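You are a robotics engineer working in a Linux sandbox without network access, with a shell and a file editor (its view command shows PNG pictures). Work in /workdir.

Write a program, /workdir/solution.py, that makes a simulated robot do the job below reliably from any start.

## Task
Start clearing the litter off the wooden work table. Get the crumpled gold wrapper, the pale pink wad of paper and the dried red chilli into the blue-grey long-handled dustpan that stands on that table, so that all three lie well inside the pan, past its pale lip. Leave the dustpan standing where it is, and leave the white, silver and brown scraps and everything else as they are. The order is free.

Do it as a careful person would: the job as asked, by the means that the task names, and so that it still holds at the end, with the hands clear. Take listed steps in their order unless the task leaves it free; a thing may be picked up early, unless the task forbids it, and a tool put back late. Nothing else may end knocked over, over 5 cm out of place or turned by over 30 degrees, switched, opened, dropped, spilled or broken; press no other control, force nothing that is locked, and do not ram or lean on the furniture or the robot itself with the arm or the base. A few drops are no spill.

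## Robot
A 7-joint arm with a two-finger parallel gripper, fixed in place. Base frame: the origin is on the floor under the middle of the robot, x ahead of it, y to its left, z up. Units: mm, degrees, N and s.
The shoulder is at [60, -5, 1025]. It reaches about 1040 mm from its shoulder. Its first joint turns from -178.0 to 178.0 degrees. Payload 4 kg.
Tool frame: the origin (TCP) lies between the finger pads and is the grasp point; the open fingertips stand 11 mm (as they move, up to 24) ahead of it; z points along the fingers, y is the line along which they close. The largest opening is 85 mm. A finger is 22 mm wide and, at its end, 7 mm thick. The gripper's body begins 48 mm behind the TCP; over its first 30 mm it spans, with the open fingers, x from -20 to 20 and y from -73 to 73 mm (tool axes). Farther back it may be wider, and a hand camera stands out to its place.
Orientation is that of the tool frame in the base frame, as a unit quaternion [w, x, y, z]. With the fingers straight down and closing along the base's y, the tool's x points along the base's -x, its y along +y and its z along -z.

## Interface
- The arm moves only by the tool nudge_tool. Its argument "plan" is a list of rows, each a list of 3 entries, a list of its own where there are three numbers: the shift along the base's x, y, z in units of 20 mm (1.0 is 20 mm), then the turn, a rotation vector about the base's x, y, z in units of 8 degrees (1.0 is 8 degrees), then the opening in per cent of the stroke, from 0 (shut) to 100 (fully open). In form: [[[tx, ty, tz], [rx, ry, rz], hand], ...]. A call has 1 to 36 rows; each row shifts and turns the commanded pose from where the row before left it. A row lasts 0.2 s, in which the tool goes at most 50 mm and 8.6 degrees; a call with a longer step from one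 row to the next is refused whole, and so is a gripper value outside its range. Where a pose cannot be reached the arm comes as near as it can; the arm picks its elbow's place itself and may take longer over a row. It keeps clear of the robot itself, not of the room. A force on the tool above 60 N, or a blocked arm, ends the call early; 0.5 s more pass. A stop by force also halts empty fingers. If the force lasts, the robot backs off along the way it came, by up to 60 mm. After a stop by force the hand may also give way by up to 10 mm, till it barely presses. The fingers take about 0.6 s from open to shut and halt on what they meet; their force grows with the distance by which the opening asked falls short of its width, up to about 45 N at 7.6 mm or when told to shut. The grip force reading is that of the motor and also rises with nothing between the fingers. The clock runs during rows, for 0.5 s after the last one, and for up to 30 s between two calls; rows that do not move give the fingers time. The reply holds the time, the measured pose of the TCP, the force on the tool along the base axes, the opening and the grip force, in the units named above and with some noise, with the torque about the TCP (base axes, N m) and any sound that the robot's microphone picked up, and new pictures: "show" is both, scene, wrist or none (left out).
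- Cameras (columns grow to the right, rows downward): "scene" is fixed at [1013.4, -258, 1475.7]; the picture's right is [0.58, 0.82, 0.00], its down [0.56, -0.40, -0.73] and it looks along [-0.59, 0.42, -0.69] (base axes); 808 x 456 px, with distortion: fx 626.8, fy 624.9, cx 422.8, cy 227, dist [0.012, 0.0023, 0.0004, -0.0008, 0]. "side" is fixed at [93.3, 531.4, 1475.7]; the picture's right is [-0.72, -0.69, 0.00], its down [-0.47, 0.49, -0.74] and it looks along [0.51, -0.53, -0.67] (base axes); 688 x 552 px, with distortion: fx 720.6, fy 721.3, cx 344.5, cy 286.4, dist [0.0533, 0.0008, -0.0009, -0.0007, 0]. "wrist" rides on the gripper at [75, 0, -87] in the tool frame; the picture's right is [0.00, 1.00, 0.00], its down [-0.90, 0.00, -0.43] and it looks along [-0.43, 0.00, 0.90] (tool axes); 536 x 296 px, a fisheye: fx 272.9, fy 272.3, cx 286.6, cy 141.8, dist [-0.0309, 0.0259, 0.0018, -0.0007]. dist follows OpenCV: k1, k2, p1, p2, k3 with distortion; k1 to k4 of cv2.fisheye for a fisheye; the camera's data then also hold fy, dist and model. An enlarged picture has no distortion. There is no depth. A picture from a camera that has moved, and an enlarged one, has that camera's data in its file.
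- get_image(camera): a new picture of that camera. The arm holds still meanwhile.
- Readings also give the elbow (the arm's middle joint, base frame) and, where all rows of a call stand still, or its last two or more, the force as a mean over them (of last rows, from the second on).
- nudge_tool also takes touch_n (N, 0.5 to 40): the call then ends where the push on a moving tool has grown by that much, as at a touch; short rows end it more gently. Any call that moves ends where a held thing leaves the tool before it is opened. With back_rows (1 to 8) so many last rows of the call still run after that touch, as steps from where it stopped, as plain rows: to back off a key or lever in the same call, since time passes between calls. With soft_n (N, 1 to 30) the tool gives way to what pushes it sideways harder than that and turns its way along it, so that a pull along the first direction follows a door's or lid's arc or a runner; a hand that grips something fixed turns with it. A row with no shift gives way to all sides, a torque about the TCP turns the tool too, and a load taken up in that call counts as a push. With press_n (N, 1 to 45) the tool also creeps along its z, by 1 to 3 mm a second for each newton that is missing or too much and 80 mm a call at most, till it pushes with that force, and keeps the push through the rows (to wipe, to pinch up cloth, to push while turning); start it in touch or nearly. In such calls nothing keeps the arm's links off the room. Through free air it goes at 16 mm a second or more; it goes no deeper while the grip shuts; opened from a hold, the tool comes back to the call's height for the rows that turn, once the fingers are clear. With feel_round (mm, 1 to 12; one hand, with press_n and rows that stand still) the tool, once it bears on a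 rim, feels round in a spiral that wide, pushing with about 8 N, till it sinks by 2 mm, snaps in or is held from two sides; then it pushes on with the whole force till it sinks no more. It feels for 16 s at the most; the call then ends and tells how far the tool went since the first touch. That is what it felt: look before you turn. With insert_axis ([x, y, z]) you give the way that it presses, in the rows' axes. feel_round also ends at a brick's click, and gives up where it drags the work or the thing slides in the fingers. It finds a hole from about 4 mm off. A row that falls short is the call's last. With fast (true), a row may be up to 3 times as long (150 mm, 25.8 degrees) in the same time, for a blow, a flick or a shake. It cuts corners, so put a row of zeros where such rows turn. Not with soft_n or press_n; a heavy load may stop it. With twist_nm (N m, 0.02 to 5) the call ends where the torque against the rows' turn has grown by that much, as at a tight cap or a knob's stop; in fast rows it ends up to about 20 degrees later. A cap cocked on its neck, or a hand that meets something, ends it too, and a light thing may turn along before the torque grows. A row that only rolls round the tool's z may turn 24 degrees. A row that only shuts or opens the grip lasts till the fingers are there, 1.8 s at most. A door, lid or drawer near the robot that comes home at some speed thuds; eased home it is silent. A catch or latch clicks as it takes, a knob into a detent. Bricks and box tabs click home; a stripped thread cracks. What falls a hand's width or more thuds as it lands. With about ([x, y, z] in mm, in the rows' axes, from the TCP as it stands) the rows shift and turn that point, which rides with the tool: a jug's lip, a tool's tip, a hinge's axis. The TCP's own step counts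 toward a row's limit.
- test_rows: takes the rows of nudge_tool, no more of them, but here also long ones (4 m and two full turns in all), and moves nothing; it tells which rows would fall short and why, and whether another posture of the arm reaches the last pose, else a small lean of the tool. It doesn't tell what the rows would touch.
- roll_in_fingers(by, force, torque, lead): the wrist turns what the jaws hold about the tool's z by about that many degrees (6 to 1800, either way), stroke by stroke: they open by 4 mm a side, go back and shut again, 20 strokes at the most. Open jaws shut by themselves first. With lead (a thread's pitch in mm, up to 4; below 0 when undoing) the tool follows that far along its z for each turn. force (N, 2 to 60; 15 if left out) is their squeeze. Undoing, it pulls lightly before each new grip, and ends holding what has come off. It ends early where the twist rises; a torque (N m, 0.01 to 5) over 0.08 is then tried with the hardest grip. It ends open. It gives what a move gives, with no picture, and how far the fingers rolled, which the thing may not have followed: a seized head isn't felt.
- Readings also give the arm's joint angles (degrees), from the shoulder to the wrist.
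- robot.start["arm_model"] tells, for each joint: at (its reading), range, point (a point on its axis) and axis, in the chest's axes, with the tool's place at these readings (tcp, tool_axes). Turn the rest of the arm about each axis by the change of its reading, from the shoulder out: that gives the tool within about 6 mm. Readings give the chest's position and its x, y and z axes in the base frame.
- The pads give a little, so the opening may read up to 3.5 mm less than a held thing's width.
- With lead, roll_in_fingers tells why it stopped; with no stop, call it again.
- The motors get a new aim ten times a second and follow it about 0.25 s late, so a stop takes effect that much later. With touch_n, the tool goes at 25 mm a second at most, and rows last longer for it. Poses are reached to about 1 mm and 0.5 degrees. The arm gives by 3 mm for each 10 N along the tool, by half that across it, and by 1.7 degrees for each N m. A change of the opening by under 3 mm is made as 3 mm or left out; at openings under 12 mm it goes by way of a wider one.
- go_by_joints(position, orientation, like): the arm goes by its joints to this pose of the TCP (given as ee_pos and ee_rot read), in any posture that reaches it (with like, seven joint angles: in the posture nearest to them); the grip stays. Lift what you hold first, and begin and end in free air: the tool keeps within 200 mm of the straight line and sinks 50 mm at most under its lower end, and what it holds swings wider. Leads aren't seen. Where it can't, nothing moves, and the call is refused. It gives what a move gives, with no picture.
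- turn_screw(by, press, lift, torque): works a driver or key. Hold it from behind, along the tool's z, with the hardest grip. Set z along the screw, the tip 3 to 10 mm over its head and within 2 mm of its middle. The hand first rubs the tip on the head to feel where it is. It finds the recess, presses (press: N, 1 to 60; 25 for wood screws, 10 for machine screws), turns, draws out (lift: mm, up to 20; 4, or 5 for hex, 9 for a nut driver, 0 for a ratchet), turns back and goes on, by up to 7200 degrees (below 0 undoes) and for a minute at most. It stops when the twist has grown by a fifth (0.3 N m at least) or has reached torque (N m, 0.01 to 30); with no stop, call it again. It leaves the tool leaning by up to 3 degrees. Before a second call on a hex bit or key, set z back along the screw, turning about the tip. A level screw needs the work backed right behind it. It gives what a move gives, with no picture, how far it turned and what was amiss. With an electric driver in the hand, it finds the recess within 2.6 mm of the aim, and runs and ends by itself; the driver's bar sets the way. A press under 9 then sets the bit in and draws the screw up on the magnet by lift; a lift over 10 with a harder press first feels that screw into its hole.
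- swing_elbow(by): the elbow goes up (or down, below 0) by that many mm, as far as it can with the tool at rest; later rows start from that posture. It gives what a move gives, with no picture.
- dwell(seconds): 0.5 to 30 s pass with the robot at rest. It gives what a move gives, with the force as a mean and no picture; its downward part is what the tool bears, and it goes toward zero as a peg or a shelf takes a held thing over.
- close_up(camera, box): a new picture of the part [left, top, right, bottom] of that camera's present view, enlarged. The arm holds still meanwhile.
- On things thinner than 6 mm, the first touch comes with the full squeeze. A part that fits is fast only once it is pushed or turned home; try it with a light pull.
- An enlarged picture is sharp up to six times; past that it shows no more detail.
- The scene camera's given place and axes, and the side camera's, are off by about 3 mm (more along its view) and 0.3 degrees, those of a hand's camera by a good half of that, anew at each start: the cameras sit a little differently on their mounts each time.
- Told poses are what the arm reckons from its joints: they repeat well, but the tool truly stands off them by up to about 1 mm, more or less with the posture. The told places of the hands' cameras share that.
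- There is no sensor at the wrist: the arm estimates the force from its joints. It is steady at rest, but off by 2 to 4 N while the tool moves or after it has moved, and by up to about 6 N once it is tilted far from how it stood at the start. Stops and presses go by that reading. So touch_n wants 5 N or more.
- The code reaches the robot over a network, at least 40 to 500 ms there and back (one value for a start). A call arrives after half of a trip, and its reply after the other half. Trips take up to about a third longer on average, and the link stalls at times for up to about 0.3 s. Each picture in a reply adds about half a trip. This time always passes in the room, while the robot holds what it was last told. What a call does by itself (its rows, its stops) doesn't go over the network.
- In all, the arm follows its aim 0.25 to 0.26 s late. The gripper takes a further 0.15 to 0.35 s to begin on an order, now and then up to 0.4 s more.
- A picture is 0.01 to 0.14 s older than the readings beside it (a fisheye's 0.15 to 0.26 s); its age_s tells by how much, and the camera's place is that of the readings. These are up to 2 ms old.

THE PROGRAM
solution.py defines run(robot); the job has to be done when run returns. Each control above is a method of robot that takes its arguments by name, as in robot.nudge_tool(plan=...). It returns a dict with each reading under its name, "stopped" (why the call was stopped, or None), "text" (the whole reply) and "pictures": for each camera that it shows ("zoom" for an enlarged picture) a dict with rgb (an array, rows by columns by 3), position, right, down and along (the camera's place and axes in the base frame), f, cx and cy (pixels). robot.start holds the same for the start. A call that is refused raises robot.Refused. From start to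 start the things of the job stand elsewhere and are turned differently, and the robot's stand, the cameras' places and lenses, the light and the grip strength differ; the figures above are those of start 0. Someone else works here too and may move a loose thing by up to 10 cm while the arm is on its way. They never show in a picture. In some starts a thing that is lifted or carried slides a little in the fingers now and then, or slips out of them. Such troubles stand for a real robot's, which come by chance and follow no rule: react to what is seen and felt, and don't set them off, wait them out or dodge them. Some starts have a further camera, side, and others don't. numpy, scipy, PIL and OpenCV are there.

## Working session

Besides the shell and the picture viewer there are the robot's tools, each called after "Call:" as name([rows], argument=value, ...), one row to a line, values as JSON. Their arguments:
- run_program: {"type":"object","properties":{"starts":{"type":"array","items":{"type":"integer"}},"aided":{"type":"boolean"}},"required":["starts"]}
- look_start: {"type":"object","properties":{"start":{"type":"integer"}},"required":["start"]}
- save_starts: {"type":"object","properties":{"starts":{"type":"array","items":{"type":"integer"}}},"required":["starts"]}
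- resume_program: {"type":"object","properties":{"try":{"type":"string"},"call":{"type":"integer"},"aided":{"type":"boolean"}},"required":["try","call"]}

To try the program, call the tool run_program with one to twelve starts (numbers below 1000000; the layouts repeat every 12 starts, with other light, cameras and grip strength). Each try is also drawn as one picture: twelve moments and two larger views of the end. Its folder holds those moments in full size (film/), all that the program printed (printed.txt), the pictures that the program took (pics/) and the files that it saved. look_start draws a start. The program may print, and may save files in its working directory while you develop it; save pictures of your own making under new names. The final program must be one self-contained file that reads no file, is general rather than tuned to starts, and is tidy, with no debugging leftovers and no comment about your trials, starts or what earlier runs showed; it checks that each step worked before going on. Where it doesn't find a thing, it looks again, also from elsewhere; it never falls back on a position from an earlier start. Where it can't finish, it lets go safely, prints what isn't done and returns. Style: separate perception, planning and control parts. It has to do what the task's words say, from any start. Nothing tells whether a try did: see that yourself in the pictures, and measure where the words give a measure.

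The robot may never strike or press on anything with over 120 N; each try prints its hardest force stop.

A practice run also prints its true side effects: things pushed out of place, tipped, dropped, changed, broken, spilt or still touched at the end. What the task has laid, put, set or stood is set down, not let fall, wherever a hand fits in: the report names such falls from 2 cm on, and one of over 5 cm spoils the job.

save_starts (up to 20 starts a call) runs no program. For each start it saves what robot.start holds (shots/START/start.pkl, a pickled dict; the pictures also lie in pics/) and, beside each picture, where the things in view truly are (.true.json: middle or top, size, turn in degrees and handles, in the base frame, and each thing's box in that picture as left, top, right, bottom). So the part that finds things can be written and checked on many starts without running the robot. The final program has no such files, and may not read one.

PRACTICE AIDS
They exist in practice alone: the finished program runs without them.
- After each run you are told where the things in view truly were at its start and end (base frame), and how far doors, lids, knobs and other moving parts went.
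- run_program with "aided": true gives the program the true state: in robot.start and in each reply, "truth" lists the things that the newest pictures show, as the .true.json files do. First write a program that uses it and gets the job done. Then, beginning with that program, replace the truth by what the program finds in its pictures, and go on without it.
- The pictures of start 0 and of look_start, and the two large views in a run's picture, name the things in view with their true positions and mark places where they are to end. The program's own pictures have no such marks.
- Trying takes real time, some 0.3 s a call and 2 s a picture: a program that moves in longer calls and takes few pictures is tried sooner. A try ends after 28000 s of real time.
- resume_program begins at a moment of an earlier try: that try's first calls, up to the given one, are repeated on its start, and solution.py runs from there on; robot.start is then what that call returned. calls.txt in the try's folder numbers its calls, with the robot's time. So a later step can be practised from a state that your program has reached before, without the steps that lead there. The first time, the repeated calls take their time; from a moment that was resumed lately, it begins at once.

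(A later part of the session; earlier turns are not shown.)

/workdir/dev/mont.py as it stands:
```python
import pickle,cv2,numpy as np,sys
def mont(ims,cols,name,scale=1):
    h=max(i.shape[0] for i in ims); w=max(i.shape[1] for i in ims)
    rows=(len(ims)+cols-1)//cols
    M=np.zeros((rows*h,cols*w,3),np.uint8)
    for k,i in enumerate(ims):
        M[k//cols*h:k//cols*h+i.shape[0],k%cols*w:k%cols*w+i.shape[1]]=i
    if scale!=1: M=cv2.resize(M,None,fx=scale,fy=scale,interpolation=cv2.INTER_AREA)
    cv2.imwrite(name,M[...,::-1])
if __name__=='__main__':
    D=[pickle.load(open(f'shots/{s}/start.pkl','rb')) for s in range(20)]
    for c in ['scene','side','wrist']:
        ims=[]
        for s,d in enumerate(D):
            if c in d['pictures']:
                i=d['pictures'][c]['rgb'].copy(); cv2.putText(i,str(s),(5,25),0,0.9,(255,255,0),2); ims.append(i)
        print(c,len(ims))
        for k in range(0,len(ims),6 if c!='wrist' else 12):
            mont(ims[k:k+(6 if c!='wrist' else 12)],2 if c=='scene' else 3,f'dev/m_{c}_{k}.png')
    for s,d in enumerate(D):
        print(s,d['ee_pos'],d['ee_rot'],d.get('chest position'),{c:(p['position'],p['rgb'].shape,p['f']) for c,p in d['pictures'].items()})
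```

```bash
cd /workdir; python3 -c "
import json,glob
for s in range(20):
    T={}
    seen={}
    for f in sorted(glob.glob(f'shots/{s}/pics/*.true.json')):
        for t in json.load(open(f))['things']:
            if t['name'] not in T or 'size' in t: T[t['name']]=t
            seen.setdefault(t['name'],[]).append(f.split('_')[1][:2]+('' if 'size' in t else '?'))
            if 'size' not in t and s<3: print(t)
    print(s)
    for n,t in sorted(T.items()): print('   ',n,t.get('centre',t.get('top')),t.get('yaw'),t.get('tilt'),t.get('foot_top_z'),' '.join(seen[n]))
"
```

```text
0
    blue dustpan [636.0, 325.0, 783.0] -45.0 None None sc si wr
    dried chilli [448.0, 119.0, 786.0] -138.0 0 [780.0, 792.0] sc si wr
    paper wad [665.0, 6.0, 793.0] -177.0 0 [780.0, 806.0] sc si wr
    toffee wrapper [515.0, 108.0, 791.0] -127.0 5 [775.0, 808.0] sc si wr
{'name': 'paper scrap', 'centre': [788.0, 123.0, 781.0], 'corners': [[776.0, 97.0, 780.0], [806.0, 92.0, 780.0], [787.0, 149.0, 786.0], [768.0, 151.0, 786.0]], 'top_z': 786.0, 'own_corners': [[814.0, 115.0, 780.0], [802.0, 136.0, 783.0], [768.0, 151.0, 786.0], [776.0, 97.0, 780.0]], 'lies_open': 1.0, 'box': [336, 179, 356, 196]}
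{'name': 'paper scrap', 'centre': [788.0, 123.0, 781.0], 'corners': [[776.0, 97.0, 780.0], [806.0, 92.0, 780.0], [787.0, 149.0, 786.0], [768.0, 151.0, 786.0]], 'top_z': 786.0, 'own_corners': [[814.0, 115.0, 780.0], [802.0, 136.0, 783.0], [768.0, 151.0, 786.0], [776.0, 97.0, 780.0]], 'lies_open': 1.0, 'box': [146, 474, 200, 507]}
{'name': 'paper scrap', 'centre': [788.0, 123.0, 781.0], 'corners': [[776.0, 97.0, 780.0], [806.0, 92.0, 780.0], [787.0, 149.0, 786.0], [768.0, 151.0, 786.0]], 'top_z': 786.0, 'own_corners': [[814.0, 115.0, 780.0], [802.0, 136.0, 783.0], [768.0, 151.0, 786.0], [776.0, 97.0, 780.0]], 'lies_open': 1.0, 'box': [337, 243, 370, 259]}
1
    blue dustpan [636.0, 396.0, 783.0] -45.0 None None sc si wr
    dried chilli [426.0, 314.0, 786.0] 48.0 0 [780.0, 792.0] sc si wr
    paper scrap [788.0, 123.0, 781.0] None None None sc? si? wr?
    paper wad [622.0, 112.0, 793.0] 113.0 0 [780.0, 806.0] sc si wr
    toffee wrapper [361.0, 181.0, 791.0] -87.0 5 [775.0, 808.0] sc si wr
{'name': 'grey bin lid button', 'centre': [573.0, 651.0, 1079.0], 'moves': 'slides', 'axis': [0.0, 0.0, -1.0], 'now': -0.0, 'shut_open': [0.0, 4.0], 'box': [715, 57, 728, 73]}
{'name': 'grey bin lid button', 'centre': [573.0, 651.0, 1079.0], 'moves': 'slides', 'axis': [0.0, 0.0, -1.0], 'now': -0.0, 'shut_open': [0.0, 4.0]}
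{'name': 'grey bin lid button', 'centre': [573.0, 651.0, 1079.0], 'moves': 'slides', 'axis': [0.0, 0.0, -1.0], 'now': -0.0, 'shut_open': [0.0, 4.0]}
2
    blue dustpan [672.0, 361.0, 783.0] -45.0 None None sc si wr
    dried chilli [447.0, 146.0, 786.0] 23.0 0 [780.0, 792.0] sc si wr
    foil shred [530.0, 488.0, 783.0] -68.0 0 [780.0, 786.0] sc si wr
    grey bin lid button [573.0, 651.0, 1079.0] None None None sc? si? wr?
    paper wad [403.0, 530.0, 796.0] 10.0 0 [780.0, 811.0] sc sc si si wr wr
    toffee wrapper [553.0, 229.0, 791.0] -85.0 5 [775.0, 808.0] sc si wr
3
    blue dustpan [680.0, -270.0, 783.0] -90.0 None None sc si wr
    dried chilli [389.0, -497.0, 786.0] 74.0 0 [780.0, 792.0] sc si wr
    foil shred [670.0, -80.0, 783.0] -113.0 0 [780.0, 786.0] sc si wr
    grey bin [893.0, -3.0, 930.0] -90.0 0 [780.0, 1080.0] sc si wr
    grey bin lid [910.0, 5.0, 1086.0] None None None sc? si? wr?
    grey bin lid button [816.0, 5.0, 1079.0] None None None sc? si? wr?
    paper wad [610.0, 40.0, 796.0] -35.0 0 [780.0, 811.0] sc sc si si wr wr
    toffee wrapper [333.0, 62.0, 791.0] -9.0 5 [775.0, 808.0] sc si wr
4
    blue dustpan [669.0, 358.0, 1223.0] -45.0 0 [780.0, 1666.0] sc sc si si wr wr
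    dried chilli [330.0, 200.0, 786.0] -175.0 0 [780.0, 792.0] sc si wr
    foil shred [495.0, 453.0, 783.0] -68.0 0 [780.0, 786.0] sc si wr
    grey bin lid button [538.0, 616.0, 1079.0] None None None sc? si? wr?
    left work table drawer [505.0, 211.0, 662.0] None None None sc? si? wr?
    paper wad [368.0, 495.0, 796.0] 10.0 0 [780.0, 811.0] sc sc si si wr wr
    toffee wrapper [232.0, 423.0, 791.0] 174.0 5 [775.0, 808.0] sc si wr
5
    blue dustpan [634.0, 394.0, 1223.0] -45.0 0 [780.0, 1666.0] sc sc si si wr wr
    dried chilli [669.0, 137.0, 786.0] -5.0 0 [780.0, 792.0] sc si wr
    paper scrap [753.0, 88.0, 781.0] None None None sc? si? wr?
    paper wad [541.0, 101.0, 793.0] -15.0 0 [780.0, 806.0] sc si wr
    seed husk [764.0, 226.0, 783.0] 73.0 0 [780.0, 785.0] sc si wr
    toffee wrapper [338.0, 123.0, 791.0] 104.0 5 [775.0, 808.0] sc si wr
6
    blue dustpan [669.0, 358.0, 1223.0] -45.0 0 [780.0, 1666.0] sc sc si si wr wr
    dried chilli [326.0, 120.0, 786.0] -24.0 0 [780.0, 792.0] sc si wr
    foil shred [495.0, 453.0, 783.0] -68.0 0 [780.0, 786.0] sc si wr
    grey bin [598.0, 664.0, 930.0] -45.0 0 [780.0, 1080.0] sc si wr
    grey bin lid [605.0, 683.0, 1086.0] None None None sc? si? wr?
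    grey bin lid button [538.0, 616.0, 1079.0] None None None sc? si? wr?
    paper wad [368.0, 495.0, 796.0] 10.0 0 [780.0, 811.0] sc sc si si wr wr
    toffee wrapper [234.0, 230.0, 791.0] -168.0 5 [775.0, 808.0] sc si wr
7
    blue dustpan [712.0, 277.0, 1223.0] 139.0 0 [780.0, 1666.0] sc sc si si wr wr
    dried chilli [431.0, 102.0, 786.0] 54.0 0 [780.0, 792.0] sc si wr
    foil shred [566.0, 453.0, 783.0] -68.0 0 [780.0, 786.0] sc si wr
    grey bin lid button [609.0, 616.0, 1079.0] None None None sc? si? wr?
    paper wad [438.0, 495.0, 796.0] 10.0 0 [780.0, 811.0] sc sc si si wr wr
    toffee wrapper [358.0, 195.0, 791.0] 148.0 5 [775.0, 808.0] sc si wr
8
    blue dustpan [634.0, 394.0, 1223.0] -45.0 0 [780.0, 1666.0] sc sc si si wr wr
    dried chilli [461.0, 192.0, 786.0] -81.0 0 [780.0, 792.0] sc si wr
    paper scrap [753.0, 88.0, 781.0] None None None sc? si? wr?
    paper wad [613.0, -71.0, 793.0] 179.0 0 [780.0, 806.0] sc si wr
    seed husk [764.0, 226.0, 783.0] 73.0 0 [780.0, 785.0] sc si wr
    toffee wrapper [216.0, 402.0, 791.0] -140.0 5 [775.0, 808.0] sc si wr
9
    blue dustpan [634.0, 394.0, 1223.0] -45.0 0 [780.0, 1666.0] sc sc si si wr wr
    dried chilli [642.0, 144.0, 786.0] 24.0 0 [780.0, 792.0] sc si wr
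    paper scrap [753.0, 88.0, 781.0] None None None sc? si? wr?
    paper wad [713.0, -178.0, 793.0] 134.0 0 [780.0, 806.0] sc si wr
    toffee wrapper [103.0, 357.0, 791.0] 78.0 5 [775.0, 808.0] sc si wr
10
    blue dustpan [636.0, 325.0, 783.0] -45.0 None None sc si wr
    dried chilli [420.0, 41.0, 786.0] 95.0 0 [780.0, 792.0] sc si wr
    paper scrap [788.0, 53.0, 781.0] None None None sc? si? wr?
    paper wad [675.0, -170.0, 793.0] 151.0 0 [780.0, 806.0] sc si wr
    toffee wrapper [243.0, 423.0, 791.0] -43.0 5 [775.0, 808.0] sc si wr
11
    blue dustpan [636.0, 325.0, 783.0] -45.0 None None sc si wr
    dried chilli [316.0, 159.0, 786.0] 92.0 0 [780.0, 792.0] sc si wr
    foil shred [495.0, 453.0, 783.0] -68.0 0 [780.0, 786.0] sc si wr
    grey bin lid button [538.0, 616.0, 1079.0] None None None sc? si? wr?
    paper wad [368.0, 495.0, 796.0] 10.0 0 [780.0, 811.0] sc sc si si wr wr
    toffee wrapper [319.0, 291.0, 791.0] 19.0 5 [775.0, 808.0] sc si wr
12
    blue dustpan [636.0, 325.0, 783.0] -45.0 None None sc si wr
    dried chilli [448.0, 119.0, 786.0] -138.0 0 [780.0, 792.0] sc si wr
    paper wad [665.0, 6.0, 793.0] -177.0 0 [780.0, 806.0] sc si wr
    toffee wrapper [515.0, 108.0, 791.0] -127.0 5 [775.0, 808.0] sc si wr
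13
    blue dustpan [636.0, 396.0, 783.0] -45.0 None None sc si wr
    dried chilli [426.0, 314.0, 786.0] 48.0 0 [780.0, 792.0] sc si wr
    paper wad [622.0, 112.0, 793.0] 113.0 0 [780.0, 806.0] sc si wr
    toffee wrapper [361.0, 181.0, 791.0] -87.0 5 [775.0, 808.0] sc si wr
14
    blue dustpan [705.0, 394.0, 1223.0] -45.0 0 [780.0, 1666.0] sc sc si si wr wr
    dried chilli [447.0, 146.0, 786.0] 23.0 0 [780.0, 792.0] sc si wr
    foil shred [530.0, 488.0, 783.0] -68.0 0 [780.0, 786.0] sc si wr
    paper scrap [824.0, 88.0, 781.0] None None None sc? si? wr?
    paper wad [403.0, 530.0, 796.0] 10.0 0 [780.0, 811.0] sc sc si si wr wr
    seed husk [834.0, 226.0, 783.0] 73.0 0 [780.0, 785.0] sc si wr
    toffee wrapper [553.0, 229.0, 791.0] -85.0 5 [775.0, 808.0] sc si wr
15
    blue dustpan [727.0, -270.0, 1223.0] -90.0 0 [780.0, 1666.0] sc sc si si wr wr
    dried chilli [389.0, -497.0, 786.0] 74.0 0 [780.0, 792.0] sc si wr
    foil shred [670.0, -80.0, 783.0] -113.0 0 [780.0, 786.0] sc si wr
    grey bin lid button [816.0, 5.0, 1079.0] None None None sc? si? wr?
    paper wad [610.0, 40.0, 796.0] -35.0 0 [780.0, 811.0] sc sc si si wr wr
    toffee wrapper [333.0, 62.0, 791.0] -9.0 5 [775.0, 808.0] sc si wr
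16
    blue dustpan [636.0, 325.0, 783.0] -45.0 None None sc si wr
    dried chilli [330.0, 200.0, 786.0] -175.0 0 [780.0, 792.0] sc si wr
    paper scrap [788.0, 53.0, 781.0] None None None sc? si? wr?
    paper wad [694.0, -44.0, 793.0] 141.0 0 [780.0, 806.0] sc si wr
    toffee wrapper [232.0, 423.0, 791.0] 174.0 5 [775.0, 808.0] sc si wr
17
    blue dustpan [634.0, 394.0, 1223.0] -45.0 0 [780.0, 1666.0] sc sc si si wr wr
    dried chilli [669.0, 137.0, 786.0] -5.0 0 [780.0, 792.0] sc si wr
    foil shred [460.0, 488.0, 783.0] -68.0 0 [780.0, 786.0] sc si wr
    paper scrap [753.0, 88.0, 781.0] None None None sc? si? wr?
    paper wad [541.0, 101.0, 793.0] -15.0 0 [780.0, 806.0] sc si wr
    seed husk [764.0, 226.0, 783.0] 73.0 0 [780.0, 785.0] sc si wr
    toffee wrapper [338.0, 123.0, 791.0] 104.0 5 [775.0, 808.0] sc si wr
18
    blue dustpan [636.0, 325.0, 783.0] -45.0 None None sc si wr
    dried chilli [326.0, 120.0, 786.0] -24.0 0 [780.0, 792.0] sc si wr
    paper wad [665.0, -139.0, 793.0] -106.0 0 [780.0, 806.0] sc si wr
    toffee wrapper [234.0, 230.0, 791.0] -168.0 5 [775.0, 808.0] sc si wr
19
    blue dustpan [712.0, 277.0, 1223.0] 139.0 0 [780.0, 1666.0] sc sc si si wr wr
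    dried chilli [431.0, 102.0, 786.0] 55.0 0 [780.0, 792.0] sc si wr
    foil shred [566.0, 453.0, 783.0] -68.0 0 [780.0, 786.0] sc si wr
    grey bin lid button [609.0, 616.0, 1079.0] None None None sc? si? wr?
    paper wad [438.0, 495.0, 796.0] 10.0 0 [780.0, 811.0] sc sc si si wr wr
    toffee wrapper [358.0, 195.0, 791.0] 148.0 5 [775.0, 808.0] sc si wr
```

View /workdir/dev/m_scene_12.png

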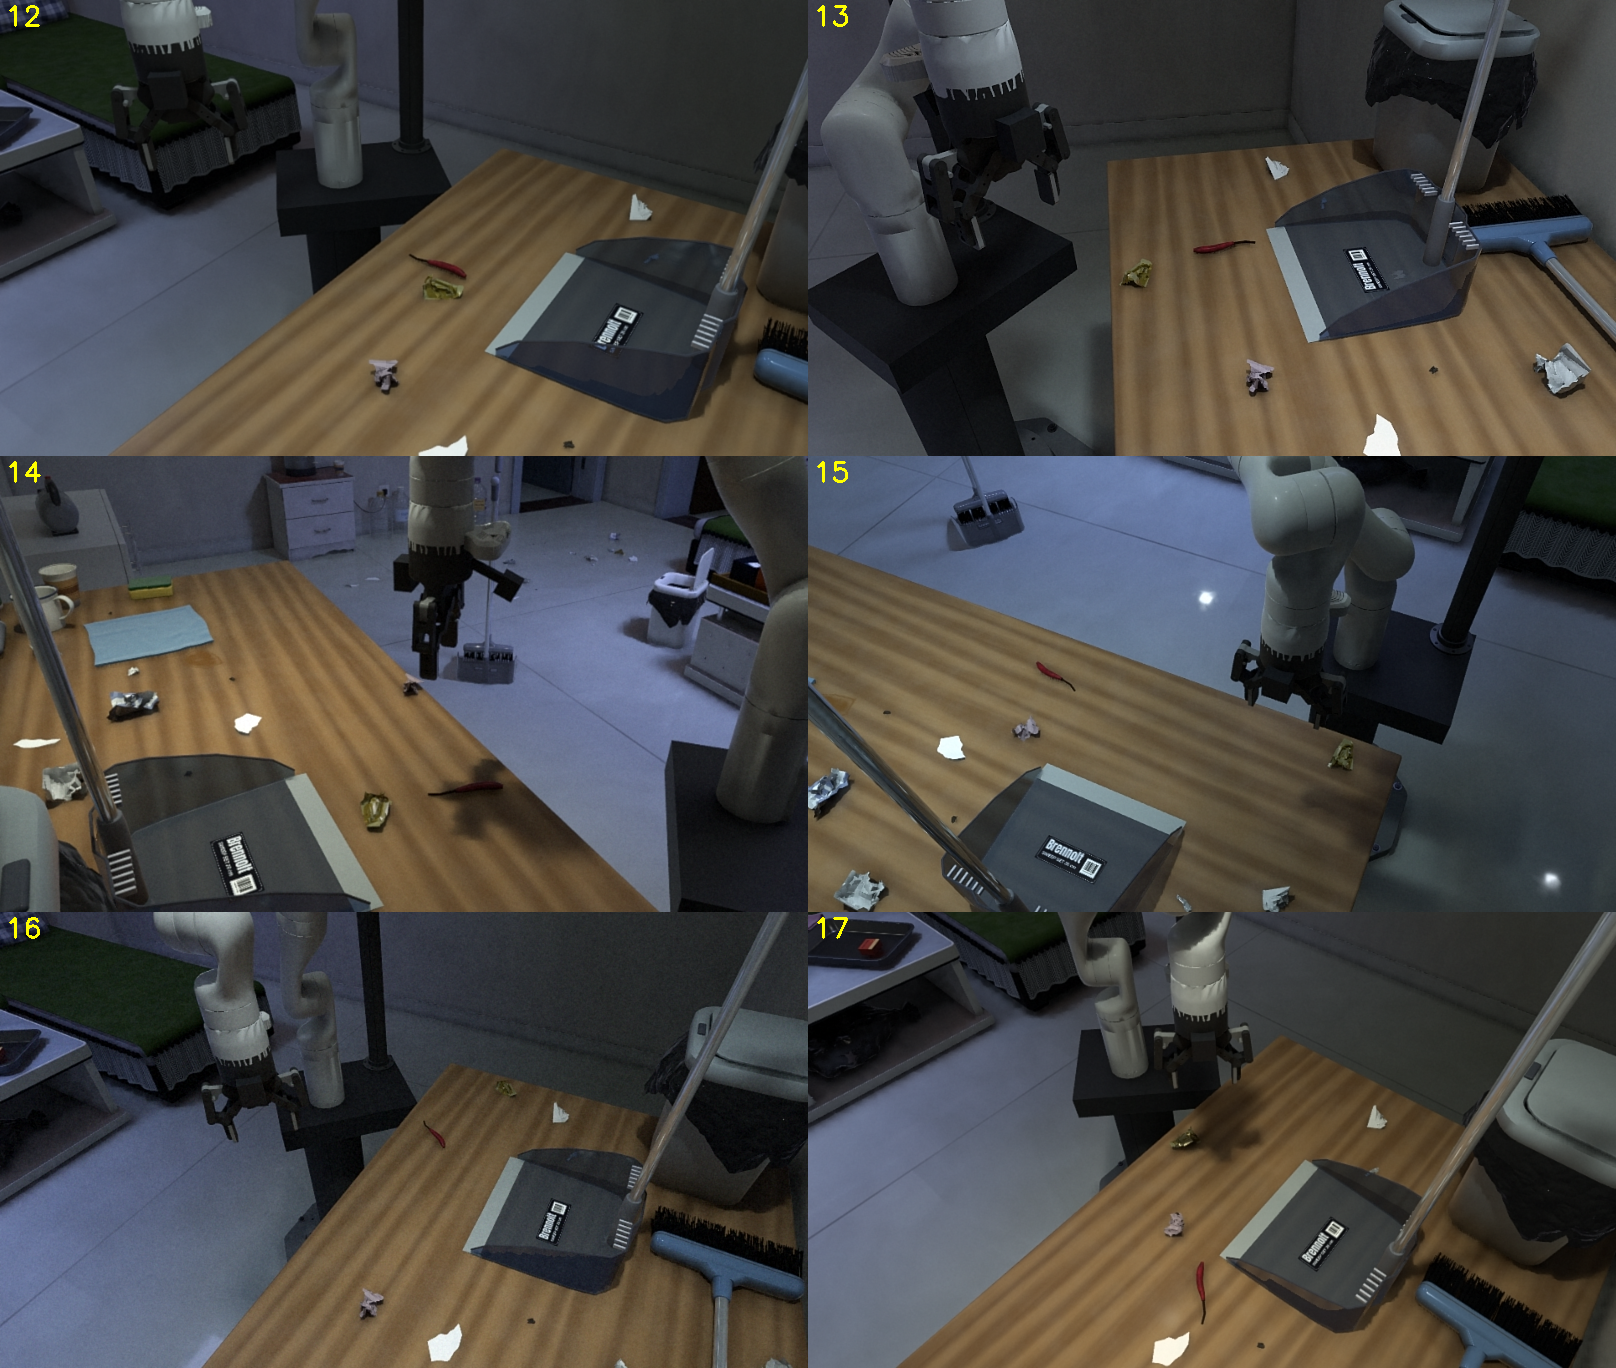

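View /workdir/dev/m_side_6.png

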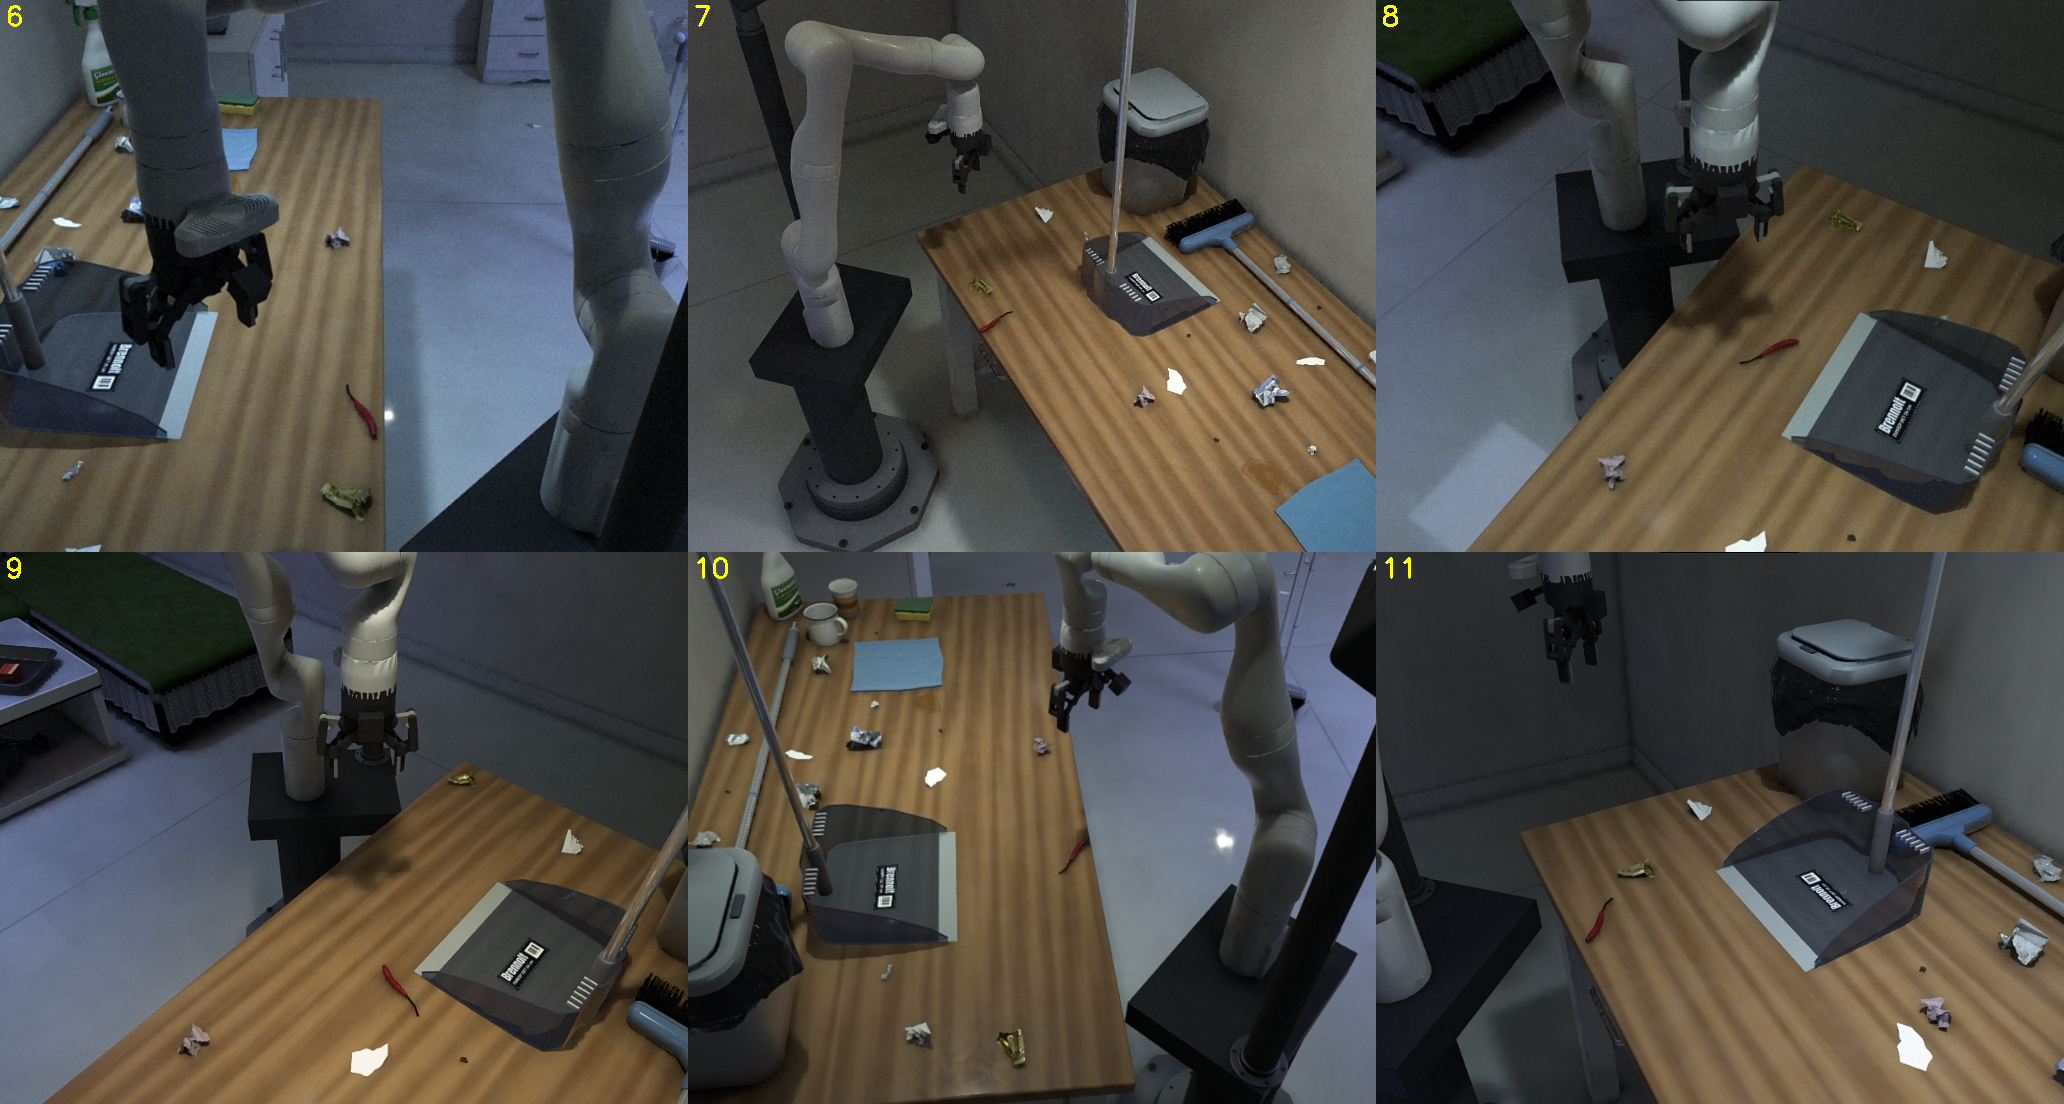

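Call:
save_starts(starts=[20,21,22,23,24,25,26,27,28,29,30,31,32,33,34,35,36,37,38,39])

```text
shots/20: start.pkl, pics/000_scene.true.json, pics/000_wrist.true.json, pics/000_side.true.json
shots/21: start.pkl, pics/000_scene.true.json, pics/000_wrist.true.json, pics/000_side.true.json
shots/22: start.pkl, pics/000_scene.true.json, pics/000_wrist.true.json, pics/000_side.true.json
shots/23: start.pkl, pics/000_scene.true.json, pics/000_wrist.true.json, pics/000_side.true.json
shots/24: start.pkl, pics/000_scene.true.json, pics/000_wrist.true.json, pics/000_side.true.json
shots/25: start.pkl, pics/000_scene.true.json, pics/000_wrist.true.json, pics/000_side.true.json
shots/26: start.pkl, pics/000_scene.true.json, pics/000_wrist.true.json, pics/000_side.true.json
shots/27: start.pkl, pics/000_scene.true.json, pics/000_wrist.true.json, pics/000_side.true.json
shots/28: start.pkl, pics/000_scene.true.json, pics/000_wrist.true.json, pics/000_side.true.json
shots/29: start.pkl, pics/000_scene.true.json, pics/000_wrist.true.json, pics/000_side.true.json
shots/30: start.pkl, pics/000_scene.true.json, pics/000_wrist.true.json, pics/000_side.true.json
shots/31: start.pkl, pics/000_scene.true.json, pics/000_wrist.true.json, pics/000_side.true.json
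shots/32: start.pkl, pics/000_scene.true.json, pics/000_wrist.true.json, pics/000_side.true.json
shots/33: start.pkl, pics/000_scene.true.json, pics/000_wrist.true.json, pics/000_side.true.json
shots/34: start.pkl, pics/000_scene.true.json, pics/000_wrist.true.json, pics/000_side.true.json
shots/35: start.pkl, pics/000_scene.true.json, pics/000_wrist.true.json, pics/000_side.true.json
shots/36: start.pkl, pics/000_scene.true.json, pics/000_wrist.true.json, pics/000_side.true.json
shots/37: start.pkl, pics/000_scene.true.json, pics/000_wrist.true.json, pics/000_side.true.json
shots/38: start.pkl, pics/000_scene.true.json, pics/000_wrist.true.json, pics/000_side.true.json
shots/39: start.pkl, pics/000_scene.true.json, pics/000_wrist.true.json, pics/000_side.true.json
```

Call:
save_starts(starts=[40,41,42,43,44,45,46,47,48,49,50,51,52,53,54,55,56,57,58,59])

```text
shots/40: start.pkl, pics/000_scene.true.json, pics/000_wrist.true.json, pics/000_side.true.json
shots/41: start.pkl, pics/000_scene.true.json, pics/000_wrist.true.json, pics/000_side.true.json
shots/42: start.pkl, pics/000_scene.true.json, pics/000_wrist.true.json, pics/000_side.true.json
shots/43: start.pkl, pics/000_scene.true.json, pics/000_wrist.true.json, pics/000_side.true.json
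shots/44: start.pkl, pics/000_scene.true.json, pics/000_wrist.true.json, pics/000_side.true.json
shots/45: start.pkl, pics/000_scene.true.json, pics/000_wrist.true.json, pics/000_side.true.json
shots/46: start.pkl, pics/000_scene.true.json, pics/000_wrist.true.json, pics/000_side.true.json
shots/47: start.pkl, pics/000_scene.true.json, pics/000_wrist.true.json, pics/000_side.true.json
shots/48: start.pkl, pics/000_scene.true.json, pics/000_wrist.true.json, pics/000_side.true.json
shots/49: start.pkl, pics/000_scene.true.json, pics/000_wrist.true.json, pics/000_side.true.json
shots/50: start.pkl, pics/000_scene.true.json, pics/000_wrist.true.json, pics/000_side.true.json
shots/51: start.pkl, pics/000_scene.true.json, pics/000_wrist.true.json, pics/000_side.true.json
shots/52: start.pkl, pics/000_scene.true.json, pics/000_wrist.true.json, pics/000_side.true.json
shots/53: start.pkl, pics/000_scene.true.json, pics/000_wrist.true.json, pics/000_side.true.json
shots/54: start.pkl, pics/000_scene.true.json, pics/000_wrist.true.json, pics/000_side.true.json
shots/55: start.pkl, pics/000_scene.true.json, pics/000_wrist.true.json, pics/000_side.true.json
shots/56: start.pkl, pics/000_scene.true.json, pics/000_wrist.true.json, pics/000_side.true.json
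shots/57: start.pkl, pics/000_scene.true.json, pics/000_wrist.true.json, pics/000_side.true.json
shots/58: start.pkl, pics/000_scene.true.json, pics/000_wrist.true.json, pics/000_side.true.json
shots/59: start.pkl, pics/000_scene.true.json, pics/000_wrist.true.json, pics/000_side.true.json
```

```bash
cd /workdir; cat > dev/common.py <<'E'
import pickle,json,glob,cv2,numpy as np,os,sys
sys.path.insert(0,'/workdir'); sys.path.insert(0,'/workdir/dev')
from mont import mont
def load(s):
    d=pickle.load(open(f'/workdir/shots/{s}/start.pkl','rb'))
    T={}
    for f in sorted(glob.glob(f'/workdir/shots/{s}/pics/*.true.json')):
        for t in json.load(open(f))['things']:
            n=t['name']
            if n=='blue dustpan' and 'top' in t: n='pan'
            if n=='paper wad' and t['size'][2]>27: n='white wad'
            T[n]=t
    return d,T
def project(p,P):
    P=np.asarray(P,float); d=P-p['position']
    X=d@p['right'];Y=d@p['down'];Z=d@p['along']
    k=p.get('dist'); m=p.get('model')
    if m=='fisheye':
        r=np.hypot(X,Y)+1e-9; th=np.arctan2(r,Z); t2=th*th
        s=th*(1+t2*(k[0]+t2*(k[1]+t2*(k[2]+t2*k[3]))))/r
        x=X*s;y=Y*s
    else:
        Z=np.maximum(Z,1e-3);x=X/Z;y=Y/Z
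        if k is not None:
            r2=x*x+y*y; g=1+r2*(k[0]+r2*(k[1]+r2*k[4]))
            x,y=x*g+2*k[2]*x*y+k[3]*(r2+2*x*x),y*g+k[2]*(r2+2*y*y)+2*k[3]*x*y
    return np.stack([p['f']*x+p['cx'],p.get('fy',p['f'])*y+p['cy']],-1)
def ortho(p,c,yaw,z,w,h,res):
    a=np.radians(yaw); ex=np.array([np.cos(a),np.sin(a),0]); ey=np.array([-np.sin(a),np.cos(a),0])
    u=(np.arange(int(w/res))+.5)*res-w/2; v=h/2-(np.arange(int(h/res))+.5)*res
    U,V=np.meshgrid(u,v)
    P=np.array([c[0],c[1],z])+U[...,None]*ex+V[...,None]*ey
    q=project(p,P).astype(np.float32)
    return cv2.remap(p['rgb'],q[...,0],q[...,1],cv2.INTER_CUBIC)
E
python3 - <<'E'
import sys; sys.path.insert(0,'/workdir/dev')
from common import *
for s in [4,5,7,15]:
    d,T=load(s); print(s,T.get('pan'),T.get('blue dustpan'))
d,T=load(7); print(T.get('left work table drawer'))
d,T=load(3); print(T['grey bin'])
E
```

```text
4 {'name': 'blue dustpan', 'top': [636.0, 325.0, 783.0], 'size': [220.0, 190.0], 'yaw': -45.0} {'name': 'blue dustpan', 'centre': [669.0, 358.0, 1223.0], 'size': [270.0, 351.0, 886.0], 'yaw': -45.0, 'tilt': 0, 'foot_top_z': [780.0, 1666.0], 'box': [223, 129, 453, 312]}
5 {'name': 'blue dustpan', 'top': [601.0, 361.0, 783.0], 'size': [220.0, 190.0], 'yaw': -45.0} {'name': 'blue dustpan', 'centre': [634.0, 394.0, 1223.0], 'size': [270.0, 351.0, 886.0], 'yaw': -45.0, 'tilt': 0, 'foot_top_z': [780.0, 1666.0], 'box': [303, 61, 504, 281]}
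7 {'name': 'blue dustpan', 'top': [743.0, 312.0, 783.0], 'size': [220.0, 190.0], 'yaw': 139.0} {'name': 'blue dustpan', 'centre': [712.0, 277.0, 1223.0], 'size': [270.0, 351.0, 886.0], 'yaw': 139.0, 'tilt': 0, 'foot_top_z': [780.0, 1666.0], 'box': [185, 249, 370, 332]}
15 {'name': 'blue dustpan', 'top': [680.0, -270.0, 783.0], 'size': [220.0, 190.0], 'yaw': -90.0} {'name': 'blue dustpan', 'centre': [727.0, -270.0, 1223.0], 'size': [270.0, 351.0, 886.0], 'yaw': -90.0, 'tilt': 0, 'foot_top_z': [780.0, 1666.0], 'box': [21, 141, 249, 451]}
None
{'name': 'grey bin', 'centre': [893.0, -3.0, 930.0], 'size': [267.0, 258.0, 300.0], 'yaw': -90.0, 'tilt': 0, 'foot_top_z': [780.0, 1080.0], 'box': [83, 211, 278, 392]}
```

```bash
cd /workdir; python3 - <<'E'
import sys; sys.path.insert(0,'/workdir/dev')
from common import *
ims=[];full=[]
for s in range(60):
    d,T=load(s); pan=T['pan']
    for c in ['scene','side']:
        p=d['pictures'].get(c)
        if p is None: print('no',c,s); continue
        o=ortho(p,pan['top'],pan['yaw'],783,400,400,0.5); ims.append(o)
        if s%12!=7: full.append(ortho(p,np.array(pan['top'][:2])+0,pan['yaw'],780,2000,1100,1.5))
med=np.median(np.array(ims),0).astype(np.uint8)
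med=np.clip(med*1.6,0,255).astype(np.uint8)
for k in range(0,800,40):
    cv2.line(med,(k,0),(k,8),(255,255,0));cv2.line(med,(0,k),(8,k),(255,255,0))
    cv2.putText(med,str(k//2-200),(k,20),0,0.35,(255,255,0)); cv2.putText(med,str(200-k//2),(10,k+4),0,0.35,(255,255,0))
cv2.imwrite('dev/pan_med.png',med[...,::-1])
F=np.array(full); 
m=np.zeros(F.shape[1:],np.uint8)
for r in range(0,F.shape[1],20):
    A=F[:,r:r+20].astype(np.float32); A[(A.sum(-1)==0)]=np.nan
    m[r:r+20]=np.nan_to_num(np.nanmedian(A,0))
cv2.imwrite('dev/table_med.png',np.clip(m*1.4,0,255).astype(np.uint8)[...,::-1])
E
```

```text
(no output)
```

View /workdir/dev/pan_med.png

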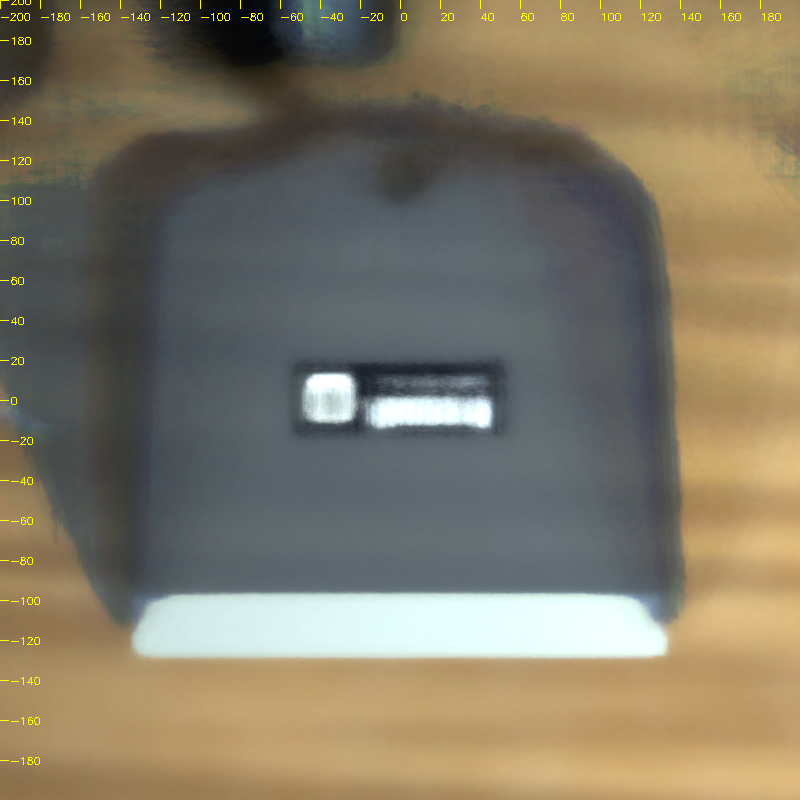

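View /workdir/dev/table_med.png

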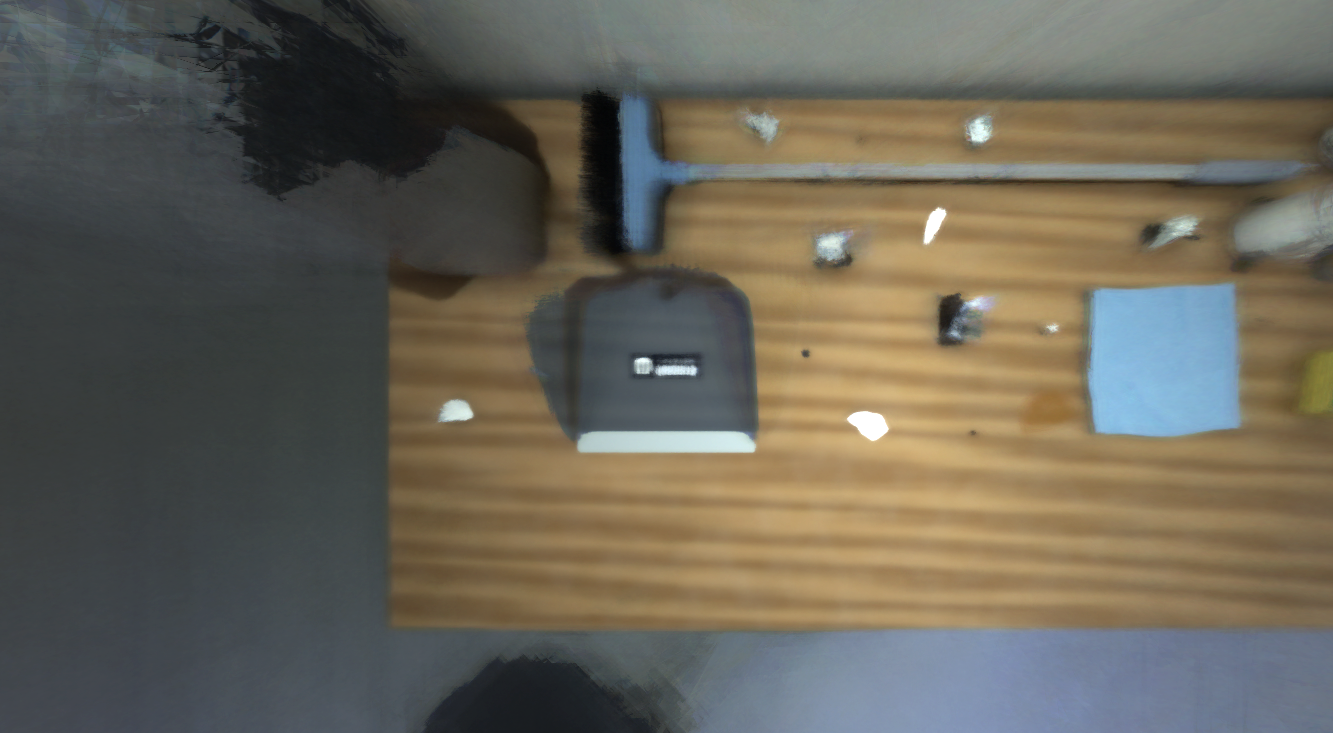

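```bash
cd /workdir; python3 - <<'E'
import sys; sys.path.insert(0,'/workdir/dev')
from common import *
for s in sorted(range(60),key=lambda s:(s%12,s)):
    d,T=load(s); pan=T['pan']; a=np.radians(pan['yaw']); R=np.array([[np.cos(a),np.sin(a)],[-np.sin(a),np.cos(a)]])
    f=lambda p:np.round(R@(np.array(p[:2])-pan['top'][:2])).astype(int).tolist()
    if s<24 or s%12==7: print(s,pan['top'],pan['yaw'],'sh',f([60,-5]),[f(T[n]['centre']) if n in T else None for n in ['dried chilli','toffee wrapper','paper wad']],'tcp',f(d['ee_pos']),d['ee_pos'][2],d['joint angles'])
E
python3 - <<'E'
import sys; sys.path.insert(0,'/workdir/dev')
from common import *
# vertical slices through the pan: handle plane (x=0) and the side wall (x=+-130)
def sl(p,pan,x0,res=1.5,H=950):
    a=np.radians(pan['yaw']); ex=np.array([np.cos(a),np.sin(a),0]); ey=np.array([-np.sin(a),np.cos(a),0])
    u=np.arange(-150,270,res); v=np.arange(H,-20,-res); U,V=np.meshgrid(u,v)
    P=np.array([*pan['top'][:2],780])+x0*ex+U[...,None]*ey+V[...,None]*np.array([0,0,1])
    q=project(p,P).astype(np.float32); return cv2.remap(p['rgb'],q[...,0],q[...,1],cv2.INTER_CUBIC)
out=[]
for x0,res,H in [(0,1,600),(132,1,600),(-132,1,600)]:
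    A=[]
    for s in range(60):
        d,T=load(s)
        for c in ['scene','side']:
            A.append(sl(d['pictures'][c],T['pan'],x0,res,H))
    A=np.array(A); m=np.zeros(A.shape[1:],np.uint8)
    for r in range(0,A.shape[1],20):
        B=A[:,r:r+20].astype(np.float32); B[B.sum(-1)==0]=np.nan; m[r:r+20]=np.nan_to_num(np.nanmedian(B,0))
    m=np.clip(m*2.0,0,255).astype(np.uint8)
    for k in range(0,420,50): cv2.putText(m,str(k-150),(k,615),0,0.35,(255,255,0)); cv2.line(m,(k,600),(k,606),(255,255,0))
    for k in range(0,600,50): cv2.putText(m,str(600-k),(8,k+4),0,0.35,(255,255,0)); cv2.line(m,(0,k),(6,k),(255,255,0))
    out.append(m)
mont(out,3,'dev/slices.png')
E
```

```text
0 [636.0, 325.0, 783.0] -45.0 sh [-174, -641] [[13, -279], [68, -239], [246, -205]] tcp [278, -462] 1030.3 [-0.1, 28.2, 39.7, 77.6, -17.8, 80.4, -140.6]
12 [636.0, 325.0, 783.0] -45.0 sh [-174, -641] [[13, -279], [68, -239], [246, -205]] tcp [257, -486] 1014.5 [0.6, 24.8, 40.3, 85.7, -16.3, 75.4, -138.9]
1 [636.0, 396.0, 783.0] -45.0 sh [-124, -691] [[-91, -206], [-42, -346], [191, -211]] tcp [160, -410] 1040.0 [127.9, -50.9, 74.9, 93.9, 49.5, 99.2, 129.5]
13 [636.0, 396.0, 783.0] -45.0 sh [-124, -691] [[-91, -206], [-42, -346], [191, -211]] tcp [166, -462] 1060.1 [-133.9, -40.3, -77.4, 92.9, -39.5, 95.8, -124.4]
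2 [672.0, 361.0, 783.0] -45.0 sh [-174, -692] [[-7, -311], [9, -177], [274, -371]] tcp [-286, -276] 1064.5 [56.2, 16.3, -4.6, 83.8, 1.3, 80.0, 119.2]
14 [672.0, 361.0, 783.0] -45.0 sh [-174, -692] [[-7, -311], [9, -177], [274, -371]] tcp [29, -288] 982.5 [-14.0, 30.7, -49.8, 89.1, 24.3, 71.6, 140.4]
3 [680.0, -270.0, 783.0] -90.0 sh [-265, -620] [[227, -291], [-332, -347], [204, -166]] tcp [-398, -152] 1078.6 [-9.7, 30.2, -45.2, 68.7, 20.9, 89.0, 148.4]
15 [680.0, -270.0, 783.0] -90.0 sh [-265, -620] [[227, -291], [-332, -347], [204, -166]] tcp [-252, -220] 1045.7 [124.1, -44.2, 81.6, 93.1, 43.8, 93.5, 137.6]
4 [636.0, 325.0, 783.0] -45.0 sh [-174, -641] [[-128, -305], [-355, -216], [302, -220]] tcp [-108, -233] 1000.9 [18.0, 18.0, -22.8, 95.2, 7.4, 68.3, 137.5]
16 [636.0, 325.0, 783.0] -45.0 sh [-174, -641] [[-128, -305], [-355, -216], [302, -220]] tcp [211, -448] 1006.5 [10.6, 21.6, 42.1, 92.1, -14.9, 72.0, -145.9]
5 [601.0, 361.0, 783.0] -45.0 sh [-124, -641] [[206, -110], [-18, -354], [141, -226]] tcp [35, -269] 1075.8 [-21.6, 23.4, -63.5, 85.0, 20.9, 84.5, 138.1]
17 [601.0, 361.0, 783.0] -45.0 sh [-124, -641] [[206, -110], [-18, -354], [141, -226]] tcp [10, -257] 1042.1 [-1.9, 17.4, -36.1, 90.2, 10.5, 75.8, 144.4]
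6 [636.0, 325.0, 783.0] -45.0 sh [-174, -641] [[-74, -364], [-217, -351], [349, -308]] tcp [-239, -214] 1046.3 [51.5, 16.8, -2.2, 86.4, 0.7, 76.8, 126.3]
18 [636.0, 325.0, 783.0] -45.0 sh [-174, -641] [[-74, -364], [-217, -351], [349, -308]] tcp [248, -471] 1060.3 [5.2, 23.5, 44.8, 79.9, -16.4, 83.2, -140.9]
7 [743.0, 312.0, 783.0] 139.0 sh [307, 687] [[98, 363], [214, 341], [-260, 212]] tcp [346, 277] 1009.0 [52.8, 15.8, -1.3, 94.9, 0.4, 69.3, 125.8]
19 [743.0, 312.0, 783.0] 139.0 sh [307, 687] [[98, 363], [214, 341], [-260, 212]] tcp [345, 297] 1009.5 [49.3, 13.3, -5.7, 98.4, 1.4, 68.4, 124.6]
31 [743.0, 312.0, 783.0] 139.0 sh [307, 687] [[98, 363], [214, 341], [-260, 212]] tcp [-99, 459] 1012.8 [15.9, 26.9, 44.2, 84.3, -18.9, 76.5, -150.6]
43 [743.0, 312.0, 783.0] 139.0 sh [307, 687] [[98, 363], [214, 341], [-260, 212]] tcp [203, 201] 1034.5 [29.0, 26.7, -11.9, 74.4, 5.4, 79.3, 139.2]
55 [743.0, 312.0, 783.0] 139.0 sh [307, 687] [[98, 363], [214, 341], [-260, 212]] tcp [120, 309] 1063.4 [-11.5, 21.8, -49.0, 84.1, 16.6, 81.5, 142.1]
8 [601.0, 361.0, 783.0] -45.0 sh [-124, -641] [[21, -218], [-301, -243], [314, -297]] tcp [58, -281] 1048.8 [-25.6, 24.4, -63.3, 89.2, 22.0, 80.0, 140.5]
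20 [601.0, 361.0, 783.0] -45.0 sh [-124, -641] [[21, -218], [-301, -243], [314, -297]] tcp [247, -326] 997.6 [20.5, 29.9, 42.1, 82.2, -20.2, 75.5, -157.2]
9 [601.0, 361.0, 783.0] -45.0 sh [-124, -641] [[182, -124], [-349, -355], [460, -302]] tcp [76, -291] 1092.4 [-27.4, 21.8, -61.6, 82.7, 19.1, 86.7, 146.4]
21 [601.0, 361.0, 783.0] -45.0 sh [-124, -641] [[182, -124], [-349, -355], [460, -302]] tcp [297, -403] 993.3 [10.5, 30.2, 43.4, 83.1, -20.9, 75.0, -145.6]
10 [636.0, 325.0, 783.0] -45.0 sh [-174, -641] [[48, -354], [-347, -209], [378, -322]] tcp [175, -372] 1023.3 [21.0, 22.2, 42.4, 88.1, -15.2, 75.6, -157.0]
22 [636.0, 325.0, 783.0] -45.0 sh [-174, -641] [[48, -354], [-347, -209], [378, -322]] tcp [211, -347] 1022.4 [18.2, 28.6, 43.6, 79.7, -19.6, 79.2, -154.6]
11 [636.0, 325.0, 783.0] -45.0 sh [-174, -641] [[-109, -344], [-200, -248], [282, -23]] tcp [-380, -248] 1083.5 [76.9, 17.3, 6.5, 78.9, -1.9, 83.9, 109.5]
23 [636.0, 325.0, 783.0] -45.0 sh [-174, -641] [[-109, -344], [-200, -248], [282, -23]] tcp [-318, -230] 1057.8 [63.4, 16.8, -0.5, 84.2, 0.1, 78.9, 116.1]
```

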